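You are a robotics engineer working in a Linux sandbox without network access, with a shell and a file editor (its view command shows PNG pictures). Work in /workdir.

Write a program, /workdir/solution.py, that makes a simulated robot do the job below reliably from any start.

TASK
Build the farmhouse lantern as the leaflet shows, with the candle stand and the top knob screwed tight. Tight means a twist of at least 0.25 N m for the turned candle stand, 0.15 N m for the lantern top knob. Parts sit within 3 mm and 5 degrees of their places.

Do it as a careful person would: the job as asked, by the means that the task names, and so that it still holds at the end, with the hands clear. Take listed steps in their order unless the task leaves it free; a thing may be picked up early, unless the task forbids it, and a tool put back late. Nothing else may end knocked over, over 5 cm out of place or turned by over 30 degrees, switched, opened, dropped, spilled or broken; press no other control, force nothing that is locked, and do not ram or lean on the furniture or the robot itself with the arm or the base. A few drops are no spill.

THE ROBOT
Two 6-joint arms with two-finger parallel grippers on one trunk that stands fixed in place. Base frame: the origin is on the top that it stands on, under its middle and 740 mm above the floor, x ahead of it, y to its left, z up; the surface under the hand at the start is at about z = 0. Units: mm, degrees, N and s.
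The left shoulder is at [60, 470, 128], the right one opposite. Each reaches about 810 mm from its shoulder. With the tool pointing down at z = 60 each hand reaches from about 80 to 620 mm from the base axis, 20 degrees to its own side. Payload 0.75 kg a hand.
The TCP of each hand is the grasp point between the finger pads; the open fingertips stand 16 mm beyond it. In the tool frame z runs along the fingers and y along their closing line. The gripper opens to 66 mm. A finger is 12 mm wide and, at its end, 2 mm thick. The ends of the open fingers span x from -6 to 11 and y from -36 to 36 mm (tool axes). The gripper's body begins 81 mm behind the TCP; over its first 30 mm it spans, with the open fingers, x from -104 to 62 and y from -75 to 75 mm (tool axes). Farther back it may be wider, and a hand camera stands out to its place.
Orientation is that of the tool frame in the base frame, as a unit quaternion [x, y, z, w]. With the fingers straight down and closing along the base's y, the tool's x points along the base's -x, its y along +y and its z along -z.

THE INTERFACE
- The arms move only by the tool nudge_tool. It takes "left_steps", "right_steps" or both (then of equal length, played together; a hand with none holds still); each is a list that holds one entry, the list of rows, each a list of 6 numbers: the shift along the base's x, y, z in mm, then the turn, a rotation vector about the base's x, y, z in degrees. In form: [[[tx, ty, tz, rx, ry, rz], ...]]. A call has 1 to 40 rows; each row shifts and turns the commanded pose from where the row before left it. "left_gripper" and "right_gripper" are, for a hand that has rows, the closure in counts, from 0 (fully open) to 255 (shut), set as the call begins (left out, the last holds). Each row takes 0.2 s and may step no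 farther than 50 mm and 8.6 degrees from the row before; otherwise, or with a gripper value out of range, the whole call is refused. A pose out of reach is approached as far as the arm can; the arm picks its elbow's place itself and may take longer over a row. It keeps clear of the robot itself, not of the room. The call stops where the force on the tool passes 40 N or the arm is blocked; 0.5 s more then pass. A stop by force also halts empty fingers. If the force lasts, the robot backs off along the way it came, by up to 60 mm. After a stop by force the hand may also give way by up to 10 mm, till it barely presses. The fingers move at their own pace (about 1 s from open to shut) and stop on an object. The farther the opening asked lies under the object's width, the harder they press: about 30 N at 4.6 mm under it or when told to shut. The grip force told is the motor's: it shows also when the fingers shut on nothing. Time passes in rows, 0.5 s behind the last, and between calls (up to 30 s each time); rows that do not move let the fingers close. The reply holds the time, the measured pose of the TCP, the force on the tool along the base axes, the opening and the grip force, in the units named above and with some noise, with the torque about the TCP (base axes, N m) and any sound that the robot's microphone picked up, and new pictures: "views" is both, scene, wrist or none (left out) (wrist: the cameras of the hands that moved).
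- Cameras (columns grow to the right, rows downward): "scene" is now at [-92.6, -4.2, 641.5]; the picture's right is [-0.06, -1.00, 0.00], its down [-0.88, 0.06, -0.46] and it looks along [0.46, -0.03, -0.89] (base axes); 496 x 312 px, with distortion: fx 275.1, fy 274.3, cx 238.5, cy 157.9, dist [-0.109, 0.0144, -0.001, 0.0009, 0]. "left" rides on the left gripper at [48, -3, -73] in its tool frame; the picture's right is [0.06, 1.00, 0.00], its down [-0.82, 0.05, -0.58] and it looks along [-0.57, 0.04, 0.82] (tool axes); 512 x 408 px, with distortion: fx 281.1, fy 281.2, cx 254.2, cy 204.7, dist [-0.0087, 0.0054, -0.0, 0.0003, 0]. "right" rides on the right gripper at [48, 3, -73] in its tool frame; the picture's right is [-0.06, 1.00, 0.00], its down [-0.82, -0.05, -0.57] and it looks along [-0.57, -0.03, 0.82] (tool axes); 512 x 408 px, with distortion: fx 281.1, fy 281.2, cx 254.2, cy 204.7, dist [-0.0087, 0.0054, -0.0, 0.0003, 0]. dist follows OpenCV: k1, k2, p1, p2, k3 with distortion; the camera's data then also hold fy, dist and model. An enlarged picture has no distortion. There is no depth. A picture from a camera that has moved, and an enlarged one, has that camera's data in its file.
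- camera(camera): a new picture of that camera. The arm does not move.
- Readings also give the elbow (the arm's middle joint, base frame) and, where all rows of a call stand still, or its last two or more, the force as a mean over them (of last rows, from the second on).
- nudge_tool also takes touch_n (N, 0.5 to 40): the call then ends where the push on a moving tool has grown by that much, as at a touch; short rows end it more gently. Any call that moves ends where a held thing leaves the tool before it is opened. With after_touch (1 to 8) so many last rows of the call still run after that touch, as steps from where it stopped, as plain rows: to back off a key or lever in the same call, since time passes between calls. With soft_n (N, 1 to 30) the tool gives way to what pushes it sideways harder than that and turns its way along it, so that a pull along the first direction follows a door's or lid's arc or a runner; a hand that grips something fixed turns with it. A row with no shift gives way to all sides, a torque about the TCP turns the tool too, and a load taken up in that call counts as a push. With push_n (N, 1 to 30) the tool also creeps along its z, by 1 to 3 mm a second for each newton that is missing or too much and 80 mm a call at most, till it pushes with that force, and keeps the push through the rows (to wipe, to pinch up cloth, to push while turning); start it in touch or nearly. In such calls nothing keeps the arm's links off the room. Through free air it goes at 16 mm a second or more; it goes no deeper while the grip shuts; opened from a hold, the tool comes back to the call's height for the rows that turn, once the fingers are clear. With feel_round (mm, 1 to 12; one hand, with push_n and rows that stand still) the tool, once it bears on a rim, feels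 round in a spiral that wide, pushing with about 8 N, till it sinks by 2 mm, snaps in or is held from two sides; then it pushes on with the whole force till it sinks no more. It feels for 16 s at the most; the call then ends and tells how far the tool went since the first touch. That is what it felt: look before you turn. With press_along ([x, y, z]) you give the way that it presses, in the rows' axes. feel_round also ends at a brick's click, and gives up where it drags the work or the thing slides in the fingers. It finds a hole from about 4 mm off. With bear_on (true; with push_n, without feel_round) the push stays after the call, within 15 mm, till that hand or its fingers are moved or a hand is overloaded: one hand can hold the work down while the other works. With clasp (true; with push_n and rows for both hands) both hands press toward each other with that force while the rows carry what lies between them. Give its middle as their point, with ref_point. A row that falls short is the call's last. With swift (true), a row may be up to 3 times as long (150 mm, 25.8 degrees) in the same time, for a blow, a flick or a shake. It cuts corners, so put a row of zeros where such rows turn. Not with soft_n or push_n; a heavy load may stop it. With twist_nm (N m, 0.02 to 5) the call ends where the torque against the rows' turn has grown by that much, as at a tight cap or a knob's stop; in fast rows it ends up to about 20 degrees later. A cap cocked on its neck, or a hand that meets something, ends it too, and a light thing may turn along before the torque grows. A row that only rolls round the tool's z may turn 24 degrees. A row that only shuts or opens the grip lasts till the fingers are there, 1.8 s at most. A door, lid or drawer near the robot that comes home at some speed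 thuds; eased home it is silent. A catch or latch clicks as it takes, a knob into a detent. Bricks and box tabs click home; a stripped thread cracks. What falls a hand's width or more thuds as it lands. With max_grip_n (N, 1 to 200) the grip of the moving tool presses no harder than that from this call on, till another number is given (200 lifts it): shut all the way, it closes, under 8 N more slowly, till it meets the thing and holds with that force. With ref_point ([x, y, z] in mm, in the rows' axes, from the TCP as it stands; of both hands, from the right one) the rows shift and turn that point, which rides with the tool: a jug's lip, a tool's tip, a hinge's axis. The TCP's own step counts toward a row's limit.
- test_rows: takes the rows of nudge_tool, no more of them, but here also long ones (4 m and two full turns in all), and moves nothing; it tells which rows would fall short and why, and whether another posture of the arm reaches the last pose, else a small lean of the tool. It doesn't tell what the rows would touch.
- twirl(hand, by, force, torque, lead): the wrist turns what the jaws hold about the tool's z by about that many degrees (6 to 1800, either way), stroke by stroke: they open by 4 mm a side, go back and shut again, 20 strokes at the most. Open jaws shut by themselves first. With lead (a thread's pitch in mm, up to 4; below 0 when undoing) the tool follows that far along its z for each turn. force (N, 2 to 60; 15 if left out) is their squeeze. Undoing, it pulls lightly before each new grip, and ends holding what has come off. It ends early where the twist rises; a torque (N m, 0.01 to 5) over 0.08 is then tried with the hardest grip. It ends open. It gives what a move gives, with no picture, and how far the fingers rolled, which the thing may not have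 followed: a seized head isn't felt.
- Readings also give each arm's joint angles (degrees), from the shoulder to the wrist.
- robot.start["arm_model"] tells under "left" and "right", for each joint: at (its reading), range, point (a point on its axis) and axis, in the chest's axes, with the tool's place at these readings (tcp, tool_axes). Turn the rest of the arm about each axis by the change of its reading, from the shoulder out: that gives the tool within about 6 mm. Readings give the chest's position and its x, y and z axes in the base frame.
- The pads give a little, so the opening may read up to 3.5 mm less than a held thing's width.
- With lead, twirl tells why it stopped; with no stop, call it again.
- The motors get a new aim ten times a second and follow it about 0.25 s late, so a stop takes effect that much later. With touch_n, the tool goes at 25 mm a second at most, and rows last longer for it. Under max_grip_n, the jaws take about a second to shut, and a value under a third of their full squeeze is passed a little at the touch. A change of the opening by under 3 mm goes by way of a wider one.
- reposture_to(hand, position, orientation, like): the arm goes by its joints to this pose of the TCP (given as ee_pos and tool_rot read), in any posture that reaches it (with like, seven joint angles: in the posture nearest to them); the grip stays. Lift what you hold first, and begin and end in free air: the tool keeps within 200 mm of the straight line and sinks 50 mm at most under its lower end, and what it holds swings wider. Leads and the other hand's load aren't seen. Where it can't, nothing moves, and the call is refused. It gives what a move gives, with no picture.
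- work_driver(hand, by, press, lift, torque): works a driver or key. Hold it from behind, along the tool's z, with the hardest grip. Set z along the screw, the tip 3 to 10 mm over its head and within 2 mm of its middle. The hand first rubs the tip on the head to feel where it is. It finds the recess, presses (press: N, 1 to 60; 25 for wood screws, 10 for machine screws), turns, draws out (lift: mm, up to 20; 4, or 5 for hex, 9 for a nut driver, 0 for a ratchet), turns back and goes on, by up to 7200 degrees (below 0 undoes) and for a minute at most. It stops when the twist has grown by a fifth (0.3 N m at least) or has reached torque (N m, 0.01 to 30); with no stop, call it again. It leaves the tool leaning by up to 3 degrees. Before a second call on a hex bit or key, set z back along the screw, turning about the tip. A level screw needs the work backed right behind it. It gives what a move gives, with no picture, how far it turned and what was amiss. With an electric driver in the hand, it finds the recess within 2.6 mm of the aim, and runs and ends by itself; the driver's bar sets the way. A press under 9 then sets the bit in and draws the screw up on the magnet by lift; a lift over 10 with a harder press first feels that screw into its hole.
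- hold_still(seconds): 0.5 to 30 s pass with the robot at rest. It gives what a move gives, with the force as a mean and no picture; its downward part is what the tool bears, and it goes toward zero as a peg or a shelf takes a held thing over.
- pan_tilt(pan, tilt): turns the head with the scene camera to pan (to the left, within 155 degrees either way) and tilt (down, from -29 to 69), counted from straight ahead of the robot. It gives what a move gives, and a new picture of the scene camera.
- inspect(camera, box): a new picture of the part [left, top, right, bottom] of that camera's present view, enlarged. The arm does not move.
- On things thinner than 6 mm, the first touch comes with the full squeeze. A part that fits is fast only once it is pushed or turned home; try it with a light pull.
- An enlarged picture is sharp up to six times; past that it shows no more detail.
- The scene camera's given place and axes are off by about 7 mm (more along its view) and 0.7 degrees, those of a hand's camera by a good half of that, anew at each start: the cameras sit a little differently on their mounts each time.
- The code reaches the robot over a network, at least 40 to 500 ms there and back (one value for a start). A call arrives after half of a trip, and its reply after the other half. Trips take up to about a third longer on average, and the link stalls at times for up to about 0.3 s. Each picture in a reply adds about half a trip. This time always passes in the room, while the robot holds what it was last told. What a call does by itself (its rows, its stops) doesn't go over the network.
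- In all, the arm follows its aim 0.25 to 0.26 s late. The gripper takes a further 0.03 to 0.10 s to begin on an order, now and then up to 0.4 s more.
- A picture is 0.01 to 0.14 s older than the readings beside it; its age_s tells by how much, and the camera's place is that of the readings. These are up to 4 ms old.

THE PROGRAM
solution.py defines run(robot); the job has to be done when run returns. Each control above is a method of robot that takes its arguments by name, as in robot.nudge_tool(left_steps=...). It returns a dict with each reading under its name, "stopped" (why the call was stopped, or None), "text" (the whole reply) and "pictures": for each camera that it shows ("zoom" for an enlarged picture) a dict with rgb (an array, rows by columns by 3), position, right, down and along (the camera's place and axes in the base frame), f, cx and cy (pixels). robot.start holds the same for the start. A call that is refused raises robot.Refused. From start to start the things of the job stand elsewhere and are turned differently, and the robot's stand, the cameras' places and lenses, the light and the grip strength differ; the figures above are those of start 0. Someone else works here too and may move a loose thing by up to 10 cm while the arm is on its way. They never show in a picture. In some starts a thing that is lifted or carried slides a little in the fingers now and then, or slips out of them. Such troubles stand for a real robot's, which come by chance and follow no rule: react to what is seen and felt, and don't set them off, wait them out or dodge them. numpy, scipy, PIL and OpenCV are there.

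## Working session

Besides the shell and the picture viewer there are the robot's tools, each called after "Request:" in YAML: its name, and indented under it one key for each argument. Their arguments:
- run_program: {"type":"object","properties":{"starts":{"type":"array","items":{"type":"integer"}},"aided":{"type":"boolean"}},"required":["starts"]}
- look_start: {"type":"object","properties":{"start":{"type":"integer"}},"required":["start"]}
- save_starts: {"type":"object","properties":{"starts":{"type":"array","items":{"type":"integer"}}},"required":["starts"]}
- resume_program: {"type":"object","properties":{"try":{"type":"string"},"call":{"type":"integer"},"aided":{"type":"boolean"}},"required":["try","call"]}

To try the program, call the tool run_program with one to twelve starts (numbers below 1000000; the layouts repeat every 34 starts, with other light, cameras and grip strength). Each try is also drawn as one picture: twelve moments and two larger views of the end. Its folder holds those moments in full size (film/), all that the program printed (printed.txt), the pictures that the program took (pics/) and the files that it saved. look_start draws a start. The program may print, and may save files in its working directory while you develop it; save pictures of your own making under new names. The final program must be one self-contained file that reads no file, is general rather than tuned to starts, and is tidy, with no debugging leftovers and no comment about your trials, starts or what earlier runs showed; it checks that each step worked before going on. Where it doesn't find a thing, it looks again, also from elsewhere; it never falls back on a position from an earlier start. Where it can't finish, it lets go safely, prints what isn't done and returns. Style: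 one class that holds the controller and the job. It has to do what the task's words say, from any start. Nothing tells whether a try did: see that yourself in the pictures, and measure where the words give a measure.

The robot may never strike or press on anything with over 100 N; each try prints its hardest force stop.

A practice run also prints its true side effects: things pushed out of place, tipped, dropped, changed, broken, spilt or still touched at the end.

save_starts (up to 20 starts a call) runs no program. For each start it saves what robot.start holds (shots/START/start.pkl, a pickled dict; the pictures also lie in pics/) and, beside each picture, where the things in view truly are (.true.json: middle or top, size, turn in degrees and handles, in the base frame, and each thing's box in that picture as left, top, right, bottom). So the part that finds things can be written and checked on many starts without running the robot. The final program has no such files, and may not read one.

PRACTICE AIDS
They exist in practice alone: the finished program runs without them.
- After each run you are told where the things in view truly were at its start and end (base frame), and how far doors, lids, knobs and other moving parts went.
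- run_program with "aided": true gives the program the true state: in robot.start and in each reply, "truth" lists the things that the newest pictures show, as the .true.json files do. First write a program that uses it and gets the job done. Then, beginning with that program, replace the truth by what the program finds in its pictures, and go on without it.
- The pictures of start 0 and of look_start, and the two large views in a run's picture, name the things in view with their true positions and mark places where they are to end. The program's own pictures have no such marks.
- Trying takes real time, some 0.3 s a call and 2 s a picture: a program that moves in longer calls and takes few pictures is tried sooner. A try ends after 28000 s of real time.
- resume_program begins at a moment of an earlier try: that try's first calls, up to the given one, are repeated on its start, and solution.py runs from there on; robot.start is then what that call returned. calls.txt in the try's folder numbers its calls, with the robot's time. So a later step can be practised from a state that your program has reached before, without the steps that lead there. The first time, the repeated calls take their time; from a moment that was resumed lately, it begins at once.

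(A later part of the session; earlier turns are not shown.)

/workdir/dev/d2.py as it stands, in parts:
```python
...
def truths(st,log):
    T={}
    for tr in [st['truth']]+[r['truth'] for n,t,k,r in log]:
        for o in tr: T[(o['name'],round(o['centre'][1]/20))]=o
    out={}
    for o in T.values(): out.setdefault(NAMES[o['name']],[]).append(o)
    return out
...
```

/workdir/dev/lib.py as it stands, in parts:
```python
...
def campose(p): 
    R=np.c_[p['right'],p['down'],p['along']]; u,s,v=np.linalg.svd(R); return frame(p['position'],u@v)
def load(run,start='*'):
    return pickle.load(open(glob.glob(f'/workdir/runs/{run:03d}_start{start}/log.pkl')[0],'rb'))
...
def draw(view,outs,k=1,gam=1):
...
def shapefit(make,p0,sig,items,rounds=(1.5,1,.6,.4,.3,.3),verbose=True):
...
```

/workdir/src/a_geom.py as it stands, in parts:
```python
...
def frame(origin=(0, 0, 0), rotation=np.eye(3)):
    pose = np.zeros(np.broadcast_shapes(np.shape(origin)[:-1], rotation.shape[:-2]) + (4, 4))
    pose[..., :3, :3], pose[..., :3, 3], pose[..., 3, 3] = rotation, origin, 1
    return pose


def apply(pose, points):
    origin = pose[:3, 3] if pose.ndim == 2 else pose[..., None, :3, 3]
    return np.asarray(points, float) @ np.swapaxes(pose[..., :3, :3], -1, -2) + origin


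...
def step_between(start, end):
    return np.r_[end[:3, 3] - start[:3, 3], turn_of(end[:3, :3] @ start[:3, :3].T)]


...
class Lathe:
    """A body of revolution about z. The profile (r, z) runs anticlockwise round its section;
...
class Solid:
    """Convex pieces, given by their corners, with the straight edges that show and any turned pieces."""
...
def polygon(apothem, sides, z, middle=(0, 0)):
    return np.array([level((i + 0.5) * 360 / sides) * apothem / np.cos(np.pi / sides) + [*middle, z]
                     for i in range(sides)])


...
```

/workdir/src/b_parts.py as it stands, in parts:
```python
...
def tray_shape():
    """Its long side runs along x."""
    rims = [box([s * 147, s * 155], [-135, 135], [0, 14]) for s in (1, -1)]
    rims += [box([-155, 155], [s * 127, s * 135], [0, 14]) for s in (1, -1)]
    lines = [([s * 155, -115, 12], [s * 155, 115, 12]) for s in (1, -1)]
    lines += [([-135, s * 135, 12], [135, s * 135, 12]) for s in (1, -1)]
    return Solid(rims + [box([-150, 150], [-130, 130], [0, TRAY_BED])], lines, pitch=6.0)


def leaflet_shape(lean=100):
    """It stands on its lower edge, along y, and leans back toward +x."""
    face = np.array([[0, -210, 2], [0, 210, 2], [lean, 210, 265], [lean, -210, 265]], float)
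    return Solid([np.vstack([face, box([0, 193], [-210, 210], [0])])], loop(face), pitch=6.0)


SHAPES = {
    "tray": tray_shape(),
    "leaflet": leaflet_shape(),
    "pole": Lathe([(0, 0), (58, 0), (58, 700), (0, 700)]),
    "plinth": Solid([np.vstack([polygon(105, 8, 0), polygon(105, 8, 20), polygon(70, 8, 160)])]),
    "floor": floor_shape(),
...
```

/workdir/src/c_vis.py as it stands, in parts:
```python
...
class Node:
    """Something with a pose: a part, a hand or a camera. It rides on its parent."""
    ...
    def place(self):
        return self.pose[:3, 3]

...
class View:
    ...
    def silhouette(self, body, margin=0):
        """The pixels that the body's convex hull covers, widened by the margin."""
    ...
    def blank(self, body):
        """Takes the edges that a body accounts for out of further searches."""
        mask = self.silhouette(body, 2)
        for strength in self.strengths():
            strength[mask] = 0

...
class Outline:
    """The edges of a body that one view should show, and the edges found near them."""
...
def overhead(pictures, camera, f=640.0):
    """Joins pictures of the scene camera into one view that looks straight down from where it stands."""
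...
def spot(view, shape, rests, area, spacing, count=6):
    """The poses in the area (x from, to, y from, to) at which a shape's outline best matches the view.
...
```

View /workdir/pics/o.png

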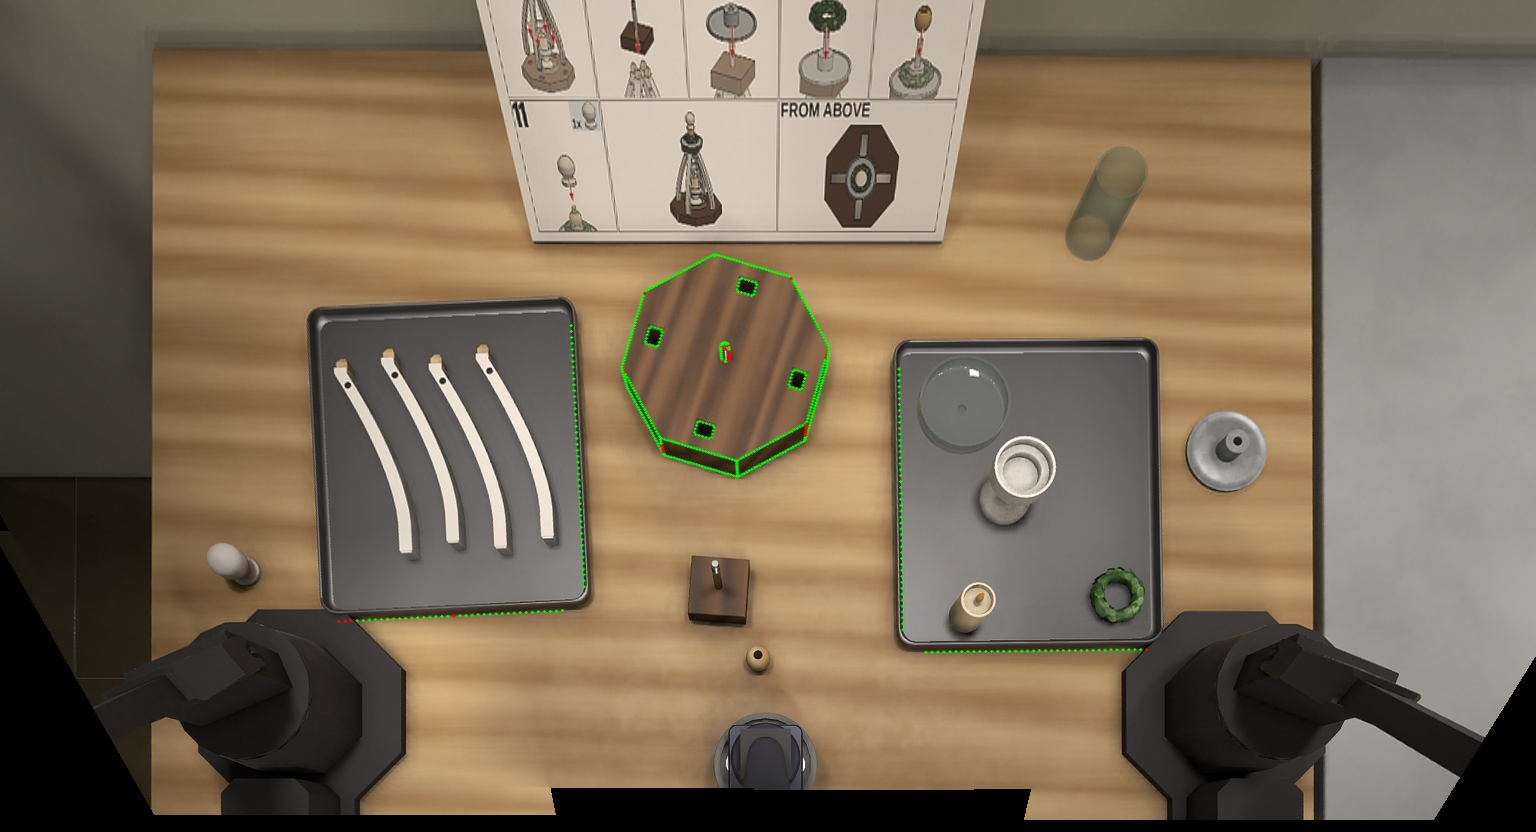

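```bash
cd /workdir && python3 - <<'EOF'
s=open('/workdir/src/b_parts.py').read()
s=s.replace('''    lines = [([s * 155, -115, 12], [s * 155, 115, 12]) for s in (1, -1)]
    lines += [([-135, s * 135, 12], [135, s * 135, 12]) for s in (1, -1)]''','''    lines = [([s * 154, -115, 14], [s * 154, 115, 14]) for s in (1, -1)]
    lines += [([-135, s * 134, 14], [135, s * 134, 14]) for s in (1, -1)]''')
s=s.replace('def leaflet_shape(lean=100)','def leaflet_shape()').replace('[lean, 210, 265], [lean, -210, 265]','[150, 210, 265], [150, -210, 265]')
s=s.replace('polygon(105, 8, 0), polygon(105, 8, 20), polygon(70, 8, 160)])])','polygon(112, 8, 0), polygon(112, 8, 25)]),\n                     np.vstack([polygon(75, 8, 0), polygon(75, 8, 170)])])')
open('/workdir/src/b_parts.py','w').write(s)
EOF
cd dev && cat > d3.py <<'EOF'
from d2 import *
FLAT=[30,30,.01,.01,.01,10]
LYING=np.array([[0,0,1],[-1,0,0],[0,-1,0.]])
for k in map(int,sys.argv[1:]):
    st,log=load(8,k); P=[r['pictures']['zoom'] for n,t,kk,r in log if t=='tile']; T=truths(st,log)
    cam=Node('scene',campose(P[0])); t=time.time(); co=overhead(P,cam,260); v=overhead(P,cam)
    c=spot(co,SHAPES['floor'],frame([0,0,0],rot_z(np.arange(0,90,5))),(60,540,-240,300),160,2)
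    fl=Node('floor',c[0],SHAPES['floor']); FR={cam:[7,7,15,.7,.7,.7],fl:[300,300,.01,.01,.01,30]}
    O=fit([(v,fl)],FR,widths=(5,2.5,1.2,.6,.35)); off=fl.place-np.array(T['floor'][0]['centre'])*[1,1,0]; print('start',k,off)
    v.blank(fl); co.blank(fl)
    for s in(1,-1):
        b=Node('p',frame([60,470*s,0]),SHAPES['plinth']); v.blank(b); co.blank(b)
    b=Node('p',frame([0,0,0]),Lathe([(0,0),(58,0),(58,60),(0,60)])); v.blank(b)
    def rank(name,view,rests,area,sp,n=5,fr=FLAT,w=(2.5,1.2,.6)):
        t=time.time(); out=[]
        for p in spot(view,SHAPES[name],rests,area,sp,n):
            b=Node(name,p,SHAPES[name]); o=fit([(v,b)],{b:fr},widths=w)[0]
            m=apply(b.pose,SHAPES[name].middle)-off
            e=min([np.hypot(*(m[:2]-x['centre'][:2])) for x in T.get(name,[])]+[999])
            out.append((o.strength,o.support,e,b,o))
        out.sort(key=lambda x:-x[0])
        print('  %-8s %.1fs'%(name,time.time()-t),' | '.join('%.3f %.2f e%3.0f z%.0f'%(a,b,e,n.place[2]) for a,b,e,n,o in out)); return out
    o=rank('leaflet',co,frame([0,0,0],rot_z(np.arange(-8,9,4))),(460,620,-160,240),80,2,w=(8,4,2))[0]; v.blank(o[3]); co.blank(o[3]); O.append(o[4])
    for ar in((220,460,180,500),(220,460,-480,-160)):
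        o=rank('tray',co,frame([0,0,0],rot_z(np.arange(-10,11,2.5))),ar,160,2,w=(5,2.5,1.5))[0]; O.append(o[4])
    out=rank('rib',v,frame([0,0,12],rot_z(np.arange(-10,11,2))@LYING),(120,360,100,580),120,6)
    for o in out[:4]: v.blank(o[3]); O.append(o[4])
    AREA=(0,700,-660,700)
    for name in('stand','roof','block','votive','knob','ring','dish','chimney','bead'):
        rests=frame([0,0,2],rot_z(np.arange(0,90,7.5) if name=='block' else np.zeros(1)))
        o=rank(name,v,rests,AREA,140 if name=='block' else 70,5,[30,30,2,.01,.01,10])[0]; v.blank(o[3]); O.append(o[4])
    cv2.imwrite(f'/workdir/pics/o{k}.png',draw(v,O)[...,::-1])
EOF
python3 d3.py 0 1 4 5 > a.txt & python3 d3.py 6 7 8 11 14 > b.txt; wait; cat a.txt b.txt | cut -c1-100
```

```text
start 0 [ 6.53 -3.96  0.  ]
  leaflet  0.1s 0.516 1.00 e999 z0 | 0.323 0.60 e999 z-0
  tray     0.1s 0.310 0.39 e 13 z-0 | 0.226 0.45 e117 z0
  tray     0.1s 0.401 0.49 e 10 z-0 | 0.259 0.43 e145 z-0
  rib      0.5s 0.411 0.92 e  7 z12 | 0.383 0.96 e  6 z12 | 0.353 0.73 e  9 z12 | 0.339 0.67 e 15 z1
  stand    1.2s 0.344 0.85 e  5 z2 | 0.169 0.28 e580 z2 | 0.125 0.24 e241 z2 | 0.118 0.27 e200 z2 | 
  roof     0.6s 0.417 0.94 e  2 z2 | 0.145 0.20 e210 z2 | 0.095 0.24 e423 z2 | 0.087 0.27 e157 z2 | 
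  block    3.1s 0.367 0.94 e  1 z2 | 0.132 0.38 e112 z1 | 0.127 0.45 e200 z1 | 0.121 0.36 e512 z2 | 
  votive   0.5s 0.333 0.89 e  5 z3 | 0.246 0.26 e307 z2 | 0.117 0.47 e351 z2 | 0.113 0.24 e397 z2 | 
  knob     0.5s 0.278 0.76 e  4 z3 | 0.193 0.47 e399 z2 | 0.168 0.54 e101 z2 | 0.152 0.33 e212 z2 | 
  ring     0.5s 0.232 0.56 e  4 z2 | 0.150 0.35 e498 z2 | 0.120 0.24 e233 z3 | 0.116 0.33 e459 z3 | 
  dish     0.8s 0.269 0.68 e  3 z1 | 0.103 0.24 e316 z2 | 0.090 0.25 e226 z1 | 0.082 0.26 e707 z2 | 
  chimney  0.7s 0.320 0.78 e  2 z-1 | 0.127 0.34 e373 z2 | 0.098 0.24 e345 z2 | 0.084 0.20 e 50 z2 |
  bead     0.4s 0.194 0.63 e  3 z2 | 0.116 0.30 e131 z2 | 0.116 0.49 e742 z3 | 0.090 0.41 e748 z2 | 
start 1 [-1.54 -3.72  0.  ]
  leaflet  0.1s 0.515 1.00 e999 z0 | 0.300 0.69 e999 z-0
  tray     0.1s 0.402 0.81 e  6 z-0 | 0.269 0.47 e134 z0
  tray     0.1s 0.385 0.55 e  8 z-0 | 0.107 0.22 e 13 z0
  rib      0.5s 0.444 0.88 e  5 z12 | 0.436 0.87 e  6 z12 | 0.381 0.71 e 14 z12 | 0.377 0.75 e  5 z1
  stand    1.3s 0.349 0.85 e  3 z2 | 0.180 0.30 e483 z2 | 0.123 0.27 e 16 z2 | 0.108 0.29 e489 z2 | 
  roof     0.8s 0.358 0.82 e  4 z2 | 0.143 0.26 e784 z2 | 0.141 0.51 e461 z2 | 0.092 0.32 e251 z2 | 
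  block    3.2s 0.373 0.89 e  3 z2 | 0.136 0.44 e 25 z3 | 0.130 0.38 e316 z2 | 0.130 0.37 e458 z1 | 
  votive   0.6s 0.347 0.86 e  3 z2 | 0.261 0.34 e614 z3 | 0.136 0.45 e241 z2 | 0.131 0.45 e350 z2 | 
  knob     0.6s 0.321 0.61 e  7 z2 | 0.172 0.25 e614 z2 | 0.163 0.39 e 78 z3 | 0.153 0.44 e366 z3 | 
  ring     0.4s 0.229 0.53 e  2 z2 | 0.113 0.35 e331 z2 | 0.108 0.35 e548 z2 | 0.104 0.34 e408 z2 | 
  dish     0.8s 0.295 0.69 e  2 z2 | 0.083 0.26 e323 z2 | 0.077 0.20 e140 z2 | 0.077 0.19 e108 z2 | 
  chimney  1.2s 0.274 0.73 e  1 z0 | 0.094 0.19 e614 z2 | 0.080 0.25 e 48 z2 | 0.062 0.30 e289 z1 | 
  bead     0.4s 0.219 0.61 e  2 z2 | 0.134 0.33 e824 z2 | 0.107 0.38 e607 z3 | 0.099 0.35 e121 z2 | 
start 4 [-8.44  0.15  0.  ]
  leaflet  0.1s 0.507 1.00 e  9 z0 | 0.356 0.81 e 13 z-0
  tray     0.2s 0.406 0.84 e  6 z0 | 0.229 0.28 e 24 z-0
  tray     0.1s 0.441 0.49 e  6 z-0 | 0.250 0.34 e 20 z-0
  rib      0.4s 0.423 0.75 e  5 z12 | 0.409 0.82 e  5 z12 | 0.404 0.97 e  5 z12 | 0.395 0.96 e  6 z1
  stand    1.2s 0.344 0.82 e  1 z2 | 0.131 0.22 e167 z3 | 0.121 0.24 e293 z2 | 0.118 0.31 e145 z2 | 
  roof     0.7s 0.413 0.91 e  1 z2 | 0.156 0.16 e181 z2 | 0.109 0.19 e812 z1 | 0.100 0.34 e167 z2 | 
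  block    3.3s 0.372 0.91 e  0 z2 | 0.159 0.20 e572 z2 | 0.136 0.31 e422 z2 | 0.130 0.36 e119 z1 | 
  votive   0.7s 0.320 0.90 e  4 z2 | 0.230 0.28 e903 z2 | 0.103 0.34 e190 z2 | 0.090 0.34 e 25 z2 | 
  knob     0.6s 0.283 0.71 e  7 z3 | 0.170 0.35 e337 z2 | 0.158 0.34 e666 z3 | 0.156 0.24 e820 z2 | 
  ring     0.6s 0.182 0.61 e  4 z2 | 0.156 0.59 e320 z2 | 0.109 0.40 e336 z1 | 0.108 0.30 e342 z2 | 
  dish     0.7s 0.280 0.70 e  0 z2 | 0.091 0.28 e138 z2 | 0.088 0.16 e205 z2 | 0.088 0.28 e358 z3 | 
  chimney  0.7s 0.309 0.81 e  2 z1 | 0.144 0.24 e192 z2 | 0.099 0.29 e164 z2 | 0.094 0.25 e226 z2 | 
  bead     0.5s 0.220 0.60 e  8 z2 | 0.129 0.44 e790 z2 | 0.120 0.36 e506 z2 | 0.093 0.17 e725 z2 | 
start 5 [ 1.12 -4.61  0.  ]
  leaflet  0.1s 0.504 1.00 e 11 z0 | 0.310 0.23 e 19 z0
  tray     0.1s 0.332 0.28 e 11 z-0 | 0.221 0.16 e 54 z-0
  tray     0.1s 0.414 0.30 e  9 z-0 | 0.268 0.45 e148 z-0
  rib      0.5s 0.394 0.94 e  6 z12 | 0.390 0.94 e  7 z12 | 0.365 0.84 e  9 z12 | 0.327 0.64 e 16 z1
  stand    1.0s 0.350 0.81 e  5 z2 | 0.118 0.26 e143 z1 | 0.116 0.19 e194 z2 | 0.112 0.25 e246 z2 | 
  roof     0.7s 0.412 0.89 e  5 z2 | 0.155 0.19 e184 z2 | 0.088 0.27 e136 z3 | 0.084 0.33 e112 z3 | 
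  block    3.2s 0.361 0.87 e  3 z2 | 0.164 0.45 e263 z1 | 0.133 0.27 e116 z2 | 0.120 0.24 e204 z2 | 
  votive   0.7s 0.331 0.78 e  6 z2 | 0.199 0.26 e645 z2 | 0.100 0.28 e382 z2 | 0.094 0.32 e 64 z2 | 
  knob     0.6s 0.160 0.36 e273 z2 | 0.145 0.32 e 25 z2 | 0.144 0.35 e671 z2 | 0.133 0.36 e968 z2 | 
  ring     0.6s 0.188 0.48 e 12 z2 | 0.155 0.34 e414 z1 | 0.110 0.30 e891 z2 | 0.109 0.34 e209 z2 | 
  dish     0.7s 0.289 0.74 e  4 z2 | 0.124 0.23 e208 z2 | 0.087 0.28 e142 z2 | 0.086 0.16 e207 z1 | 
  chimney  0.7s 0.346 0.68 e  8 z0 | 0.118 0.24 e 56 z2 | 0.094 0.23 e 66 z2 | 0.086 0.22 e362 z2 | 
  bead     0.4s 0.289 0.38 e999 z2 | 0.245 0.47 e 11 z1 | 0.111 0.35 e927 z2 | 0.104 0.32 e334 z2 | 
start 6 [12.55 -5.91 -0.  ]
  leaflet  0.1s 0.516 1.00 e 10 z0 | 0.516 1.00 e 10 z0
  tray     0.1s 0.411 0.76 e  9 z0 | 0.273 0.49 e133 z0
  tray     0.1s 0.390 0.57 e 14 z-0 | 0.109 0.25 e 24 z-0
  rib      0.4s 0.441 0.87 e  6 z12 | 0.419 0.84 e  7 z12 | 0.383 0.73 e  8 z12 | 0.371 0.73 e 12 z1
  stand    1.2s 0.362 0.85 e  3 z2 | 0.141 0.28 e492 z2 | 0.141 0.30 e192 z2 | 0.126 0.23 e206 z2 | 
  roof     0.7s 0.414 0.93 e  3 z2 | 0.154 0.24 e230 z2 | 0.120 0.31 e280 z2 | 0.105 0.25 e599 z2 | 
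  block    3.0s 0.363 0.93 e  2 z2 | 0.127 0.36 e459 z1 | 0.123 0.37 e248 z1 | 0.118 0.36 e731 z2 | 
  votive   0.6s 0.287 0.77 e  5 z2 | 0.277 0.51 e360 z2 | 0.115 0.27 e310 z2 | 0.105 0.37 e279 z2 | 
  knob     0.5s 0.302 0.67 e  1 z2 | 0.181 0.48 e470 z2 | 0.179 0.46 e321 z3 | 0.153 0.41 e 51 z2 | 
  ring     0.5s 0.233 0.61 e475 z2 | 0.180 0.61 e 10 z2 | 0.117 0.44 e364 z1 | 0.105 0.41 e133 z3 | 
  dish     0.6s 0.294 0.77 e  1 z1 | 0.084 0.28 e197 z2 | 0.084 0.26 e333 z2 | 0.078 0.28 e504 z2 | 
  chimney  0.7s 0.129 0.30 e 21 z2 | 0.095 0.30 e419 z3 | 0.084 0.22 e553 z2 | 0.081 0.22 e436 z2 | 
  bead     0.4s 0.192 0.51 e  6 z2 | 0.146 0.33 e776 z2 | 0.111 0.41 e697 z1 | 0.110 0.34 e222 z3 | 
start 7 [ 0.9  -5.44  0.  ]
  leaflet  0.1s 0.511 1.00 e999 z0 | 0.511 1.00 e999 z0
  tray     0.1s 0.430 0.55 e  5 z-0 | 0.171 0.22 e 75 z-0
  tray     0.1s 0.404 0.69 e 11 z-0 | 0.282 0.45 e137 z-0
  rib      0.4s 0.426 0.85 e  5 z12 | 0.404 0.96 e  5 z12 | 0.350 0.55 e 13 z12 | 0.345 0.63 e 13 z1
  stand    1.3s 0.357 0.84 e  1 z2 | 0.162 0.34 e533 z2 | 0.149 0.28 e358 z2 | 0.130 0.22 e301 z2 | 
  roof     0.7s 0.375 0.82 e  2 z2 | 0.145 0.22 e253 z2 | 0.100 0.25 e693 z1 | 0.087 0.34 e163 z2 | 
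  block    3.1s 0.366 0.92 e  1 z2 | 0.139 0.36 e454 z1 | 0.128 0.38 e246 z-0 | 0.127 0.34 e112 z2 |
  votive   0.6s 0.300 0.75 e  6 z3 | 0.216 0.25 e875 z2 | 0.119 0.41 e394 z2 | 0.096 0.26 e906 z1 | 
  knob     0.6s 0.264 0.67 e 10 z5 | 0.169 0.35 e381 z2 | 0.160 0.29 e617 z2 | 0.147 0.44 e524 z2 | 
  ring     0.4s 0.245 0.65 e  3 z2 | 0.154 0.30 e436 z2 | 0.101 0.35 e363 z2 | 0.098 0.35 e457 z1 | 
  dish     0.7s 0.284 0.73 e  0 z2 | 0.081 0.26 e126 z2 | 0.075 0.23 e202 z2 | 0.073 0.47 e255 z2 | 
  chimney  0.7s 0.256 0.78 e  1 z1 | 0.086 0.22 e324 z2 | 0.070 0.27 e516 z2 | 0.067 0.27 e374 z2 | 
  bead     0.5s 0.199 0.62 e  4 z3 | 0.150 0.26 e421 z2 | 0.127 0.46 e513 z3 | 0.115 0.42 e383 z2 | 
start 8 [13.43 -1.17 -0.  ]
  leaflet  0.1s 0.514 1.00 e 10 z0 | 0.514 1.00 e 10 z0
  tray     0.1s 0.412 0.54 e  5 z-0 | 0.236 0.52 e 44 z0
  tray     0.1s 0.420 0.23 e  4 z-0 | 0.223 0.39 e180 z0
  rib      0.5s 0.440 0.86 e  5 z12 | 0.419 0.85 e  5 z12 | 0.384 0.89 e  5 z12 | 0.379 0.71 e 11 z1
  stand    1.2s 0.341 0.83 e  1 z2 | 0.153 0.40 e151 z2 | 0.117 0.30 e 37 z2 | 0.116 0.31 e201 z2 | 
  roof     0.7s 0.382 0.94 e  5 z2 | 0.168 0.28 e277 z1 | 0.115 0.31 e304 z2 | 0.099 0.29 e204 z2 | 
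  block    3.1s 0.358 0.83 e  2 z1 | 0.146 0.41 e216 z2 | 0.141 0.50 e406 z2 | 0.138 0.47 e476 z3 | 
  votive   0.8s 0.333 0.92 e  0 z2 | 0.209 0.26 e723 z1 | 0.106 0.33 e443 z2 | 0.106 0.28 e402 z2 | 
  knob     0.6s 0.253 0.75 e  6 z3 | 0.171 0.31 e532 z2 | 0.171 0.33 e683 z3 | 0.150 0.25 e336 z2 | 
  ring     0.6s 0.215 0.71 e  2 z2 | 0.153 0.47 e429 z2 | 0.151 0.38 e371 z2 | 0.120 0.26 e207 z1 | 
  dish     0.7s 0.268 0.70 e  0 z2 | 0.104 0.23 e211 z3 | 0.090 0.31 e261 z2 | 0.079 0.30 e453 z2 | 
  chimney  0.7s 0.339 0.70 e  4 z1 | 0.098 0.35 e535 z2 | 0.088 0.24 e633 z2 | 0.078 0.22 e832 z2 | 
  bead     0.4s 0.177 0.59 e  2 z3 | 0.133 0.39 e429 z2 | 0.122 0.29 e482 z2 | 0.114 0.36 e466 z2 | 
start 11 [-5.97  2.28  0.  ]
  leaflet  0.1s 0.516 1.00 e999 z0 | 0.494 1.00 e999 z0
  tray     0.1s 0.437 0.13 e  4 z-0 | 0.205 0.28 e 21 z-0
  tray     0.1s 0.431 0.61 e 13 z-0 | 0.291 0.51 e135 z0
  rib      0.5s 0.420 0.87 e  5 z12 | 0.408 0.95 e  5 z12 | 0.354 0.79 e  8 z12 | 0.348 0.67 e  9 z1
  stand    1.4s 0.341 0.82 e  2 z2 | 0.184 0.26 e362 z2 | 0.134 0.34 e225 z2 | 0.123 0.28 e230 z3 | 
  roof     1.0s 0.369 0.82 e  3 z2 | 0.158 0.21 e381 z2 | 0.126 0.25 e595 z1 | 0.123 0.25 e211 z2 | 
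  block    2.8s 0.355 0.95 e  2 z3 | 0.153 0.25 e612 z2 | 0.140 0.35 e521 z1 | 0.131 0.34 e187 z1 | 
  votive   0.7s 0.346 0.90 e  5 z2 | 0.275 0.26 e485 z2 | 0.132 0.32 e317 z2 | 0.123 0.26 e207 z2 | 
  knob     0.7s 0.324 0.67 e  3 z2 | 0.183 0.35 e457 z2 | 0.172 0.55 e319 z2 | 0.171 0.27 e766 z2 | 
  ring     0.7s 0.244 0.56 e  2 z2 | 0.155 0.28 e470 z2 | 0.146 0.39 e509 z2 | 0.097 0.29 e606 z2 | 
  dish     0.7s 0.293 0.71 e  1 z2 | 0.100 0.28 e381 z2 | 0.094 0.20 e358 z2 | 0.091 0.24 e214 z2 | 
  chimney  1.0s 0.354 0.76 e  4 z-0 | 0.124 0.25 e 11 z3 | 0.092 0.26 e 54 z1 | 0.084 0.21 e 50 z3 |
  bead     0.5s 0.258 0.56 e  2 z2 | 0.131 0.38 e608 z2 | 0.130 0.38 e649 z3 | 0.111 0.31 e454 z2 | 
start 14 [-4.13  4.36 -0.  ]
  leaflet  0.1s 0.512 1.00 e 11 z0 | 0.239 0.24 e 16 z-0
  tray     0.1s 0.431 0.45 e  3 z-0 | 0.241 0.36 e 38 z-0
  tray     0.1s 0.439 0.57 e 15 z-0 | 0.298 0.48 e137 z0
  rib      0.4s 0.411 0.85 e  6 z12 | 0.397 0.96 e  7 z12 | 0.397 0.95 e  7 z12 | 0.359 0.73 e 11 z1
  stand    1.2s 0.350 0.84 e  6 z2 | 0.198 0.38 e282 z2 | 0.126 0.30 e352 z2 | 0.124 0.26 e403 z3 | 
  roof     0.7s 0.375 0.93 e  9 z2 | 0.175 0.29 e247 z2 | 0.099 0.21 e999 z3 | 0.094 0.34 e477 z2 | 
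  block    3.1s 0.355 0.93 e  2 z-1 | 0.182 0.32 e425 z3 | 0.130 0.41 e142 z1 | 0.129 0.35 e323 z1 |
  votive   0.8s 0.323 0.89 e  9 z1 | 0.208 0.28 e999 z2 | 0.126 0.46 e426 z2 | 0.102 0.34 e326 z2 | 
  knob     0.7s 0.279 0.73 e  5 z3 | 0.184 0.14 e871 z2 | 0.166 0.42 e631 z3 | 0.154 0.35 e352 z2 | 
  ring     0.6s 0.269 0.60 e  3 z2 | 0.192 0.63 e140 z2 | 0.116 0.33 e245 z2 | 0.104 0.24 e286 z2 | 
  dish     0.6s 0.301 0.76 e  3 z2 | 0.087 0.17 e190 z2 | 0.080 0.24 e528 z2 | 0.078 0.33 e176 z2 | 
  chimney  0.6s 0.297 0.81 e  4 z-0 | 0.088 0.23 e318 z3 | 0.080 0.24 e696 z2 | 0.080 0.27 e259 z3 |
  bead     0.4s 0.301 0.65 e  4 z2 | 0.130 0.41 e207 z2 | 0.119 0.37 e755 z3 | 0.116 0.28 e136 z2 | 
```

View /workdir/pics/o5.png

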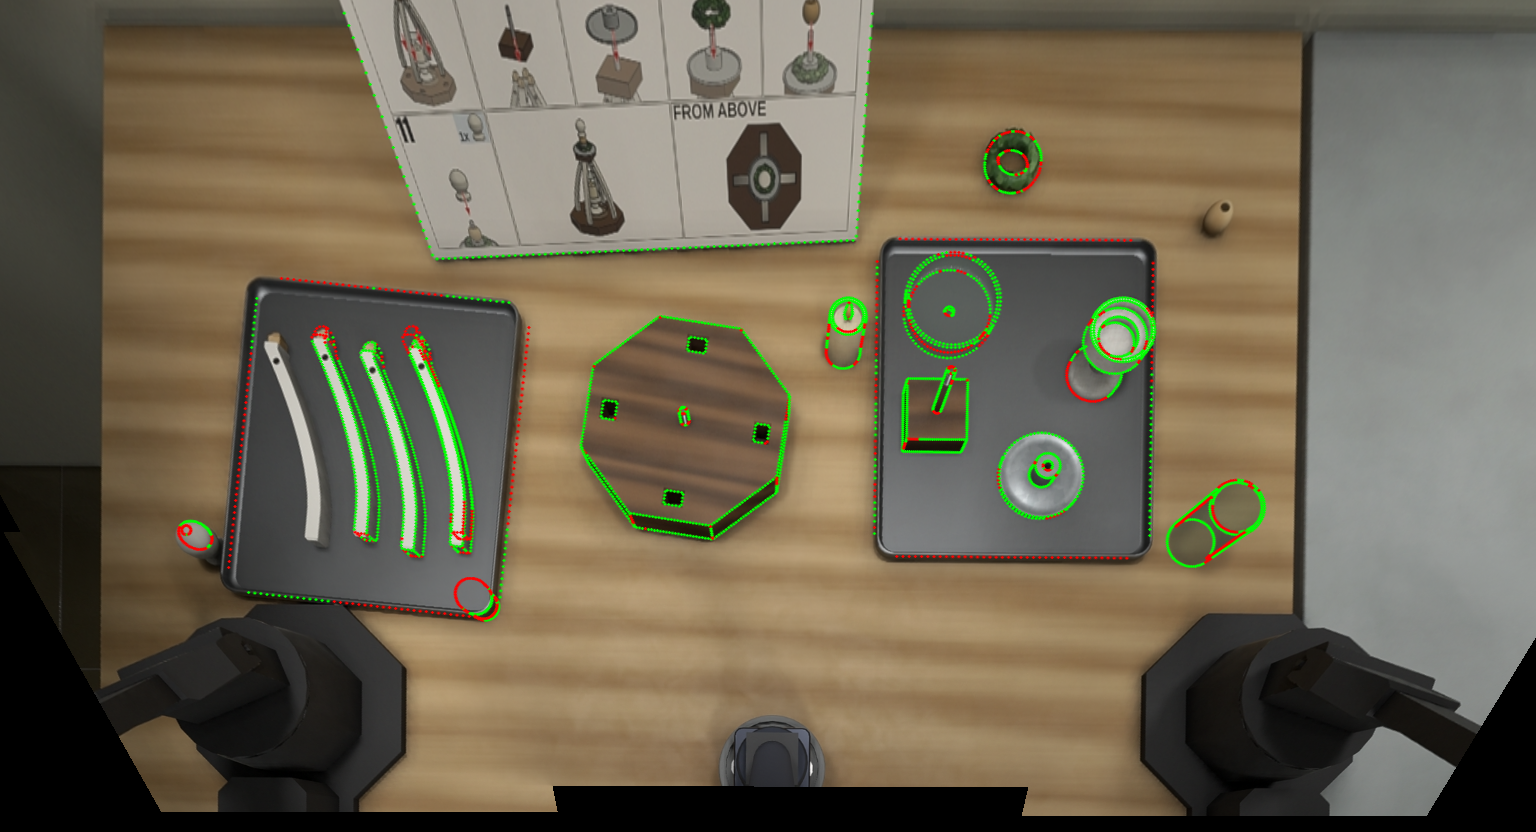

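```bash
cd /workdir/dev && cat > d4.py <<'EOF'
from d2 import *
LYING=np.array([[0,0,1],[-1,0,0],[0,-1,0.]])
def truepose(name,o):
    c=np.array(o['centre']); 
    if name=='rib':
        R=rot_z(o['yaw']+90)@LYING; return frame(c*[1,1,0]+[0,0,12]-R@[-28.5,0,100],R)
    if name=='leaflet': return frame(c*[1,1,0]+rot_z(o['yaw']+90)@[-96,0,0],rot_z(o['yaw']+90))
    return frame([c[0],c[1],o['foot_top_z'][0]],rot_z(o['yaw']+(90 if name=='tray' else 0)))
if __name__=='__main__':
  items=[]; COL={}
  for k in (0,1,4,5,6,7,8,11,14):
    st,log=load(8,k); P=[r['pictures']['zoom'] for n,t,kk,r in log if t=='tile']; T=truths(st,log)
    cam=Node('scene',campose(P[0])); c0=cam.pose; v=overhead(P,cam)
    B=[Node(n,truepose(n,o),SHAPES[n]) for n in T for o in T[n]]
    fl=[b for b in B if b.name=='floor'][0]
    fit([(v,fl)],{cam:[7,7,15,.7,.7,.7]},reach=25,widths=(5,2.5,1.2))
    use=[b for b in B if b.name in('floor','rib','block','roof','stand','dish','votive')]; p0={b:b.pose for b in B}
    FR={b:[1,1,.2,.01,.01,1] for b in use}; FR[cam]=[7,7,15,.7,.7,.7]
    O=fit([(v,b) for b in use],FR,widths=(8,5,2.5,1.2,.6,.35))
    print(k,step_between(c0,cam.pose),' '.join('%s %.1f(%.1f)'%(o.body.name[:3],o.support,np.linalg.norm(o.body.place-p0[o.body][:3,3])) for o in O))
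    for b in B:
        if b.name=='tray': items.append((v,b,[1,1,.01,.01,.01,.5]))
    white=np.median(np.vstack([v.rgb[v.silhouette(b,-3)] for b in B if b.name=='rib']).astype(float),axis=0)
    white=np.percentile(np.vstack([v.rgb[v.silhouette(b)] for b in B if b.name=='rib']).astype(float),85,axis=0)
    for b in B: COL.setdefault(b.name,[]).append(np.median(v.rgb[v.silhouette(b)],axis=0)/white)
    COL.setdefault('table',[]).append(np.median(v.rgb[60:200,250:450].reshape(-1,3),axis=0)/white); COL.setdefault('white',[]).append(white/255)
    if k==5: cv2.imwrite('/workdir/pics/o.png',draw(v,O+[Outline(v,b) for b in B if b not in use])[...,::-1])
  for n,c in COL.items():
    c=np.array(c); f=np.c_[c.mean(1),np.log(c[:,0]/c[:,1]),np.log(c[:,1]/c[:,2])]; print(n.ljust(8),f.mean(0),f.min(0),f.max(0))
  def mk(p):
    lines=[([s*p[0],-115,p[2]],[s*p[0],115,p[2]]) for s in(1,-1)]+[([-135,s*p[1],p[2]],[135,s*p[1],p[2]]) for s in(1,-1)]
    return Solid([box([-1,1],[-1,1],[0,1])],lines,pitch=6)
  shapefit(mk,[154,134,14],[3,3,3],items)
EOF
python3 d4.py
```

```text
0 [-5.04  8.91 -0.68 -0.25  0.37 -0.42] flo 0.9(1.4) dis 0.7(0.4) vot 0.9(1.3) rib 0.8(1.2) rib 1.0(0.3) rib 1.0(0.4) rib 0.9(0.5) blo 0.9(0.5) roo 0.9(1.1) sta 0.9(0.2)
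1 [ 2.64 10.95 -6.33  0.19 -0.23 -0.66] flo 0.9(1.5) dis 0.7(1.2) vot 0.8(1.0) rib 0.9(0.9) rib 0.8(0.7) rib 0.9(0.5) rib 0.9(0.2) blo 0.9(0.4) roo 0.8(0.4) sta 0.8(0.2)
4 [  8.76   2.77 -10.02  -0.92   0.29  -0.14] flo 0.8(1.4) dis 0.7(0.3) vot 0.9(1.4) rib 1.0(1.3) rib 1.0(1.0) rib 0.8(0.8) rib 0.7(0.4) blo 0.9(0.6) roo 0.9(0.7) sta 0.8(0.3)
5 [-0.17  3.24 -5.5   0.05  0.26  0.51] flo 0.9(1.7) dis 0.7(0.4) vot 0.8(0.5) rib 0.8(1.6) rib 0.9(0.7) rib 0.9(0.6) rib 0.9(0.1) blo 0.9(0.5) roo 0.9(0.9) sta 0.8(0.6)
6 [-12.78   5.34   6.51  -0.47  -0.02   0.31] flo 0.9(0.9) dis 0.8(0.2) vot 0.7(1.2) rib 0.9(1.2) rib 0.9(0.9) rib 0.9(0.6) rib 0.9(0.3) blo 0.9(0.6) roo 0.9(1.0) sta 0.8(0.1)
7 [-2.14 11.19 -3.24  0.18 -0.33 -0.35] flo 0.9(1.7) dis 0.7(0.3) vot 0.7(0.3) rib 0.9(0.8) rib 1.0(0.6) rib 0.9(0.3) rib 0.8(0.2) blo 0.9(0.3) roo 0.9(0.5) sta 0.8(0.3)
8 [-12.44   4.28  13.28  -0.59  -0.18  -0.14] flo 0.9(1.7) dis 0.7(0.1) vot 0.9(0.6) rib 0.9(0.3) rib 0.8(0.8) rib 0.8(0.6) rib 0.9(0.2) blo 0.8(0.3) roo 0.9(0.5) sta 0.8(0.4)
11 [ 7.16  1.02 -2.65 -0.29 -0.44 -0.11] flo 0.9(1.7) dis 0.7(0.4) vot 0.8(0.7) rib 0.9(1.0) rib 1.0(0.7) rib 0.9(0.5) rib 0.9(0.4) blo 0.9(0.4) roo 0.8(0.7) sta 0.8(0.7)
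14 [ 2.45 -2.87  5.71  0.09 -0.17  0.36] flo 0.9(1.2) dis 0.8(0.5) vot 0.9(1.2) rib 0.8(0.9) rib 1.0(0.4) rib 0.9(0.3) rib 0.8(0.5) blo 0.9(0.5) roo 0.9(0.7) sta 0.8(0.2)
floor    [0.4  0.23 0.21] [0.38 0.23 0.19] [0.41 0.24 0.22]
dish     [ 0.44 -0.04  0.03] [ 0.37 -0.08 -0.01] [0.56 0.09 0.22]
votive   [0.52 0.1  0.22] [0.44 0.08 0.17] [0.6  0.12 0.25]
chimney  [0.42 0.07 0.24] [0.36 0.06 0.21] [0.45 0.09 0.26]
rib      [ 0.44 -0.   -0.01] [ 0.35 -0.03 -0.04] [0.66 0.04 0.1 ]
block    [0.35 0.2  0.17] [0.32 0.19 0.12] [0.36 0.21 0.2 ]
roof     [ 0.63 -0.04 -0.04] [ 0.57 -0.05 -0.05] [ 0.68 -0.03 -0.03]
ring     [ 0.32 -0.24  0.46] [ 0.27 -0.27  0.4 ] [ 0.36 -0.19  0.5 ]
bead     [0.53 0.18 0.31] [0.46 0.14 0.24] [0.58 0.2  0.34]
stand    [0.57 0.01 0.03] [0.48 0.   0.01] [0.66 0.04 0.05]
knob     [0.66 0.03 0.03] [0.45 0.01 0.01] [0.85 0.05 0.06]
tray     [ 0.41 -0.02 -0.02] [ 0.36 -0.03 -0.03] [ 0.48 -0.   -0.  ]
table    [0.52 0.18 0.32] [0.48 0.18 0.3 ] [0.54 0.19 0.34]
white    [0.86 0.02 0.06] [ 0.82 -0.04  0.01] [0.92 0.06 0.11]
leaflet  [0.79 0.02 0.02] [0.75 0.02 0.02] [0.82 0.03 0.03]
[153.55 133.92  13.58] 
 sd [0.08 0.07 0.28] 
 support [0.77, 0.85, 0.86, 0.55, 0.98, 0.81, 0.76, 0.78, 0.86, 0.72, 0.72, 0.89, 0.63, 0.64, 0.99, 0.73, 0.97, 0.96]
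```

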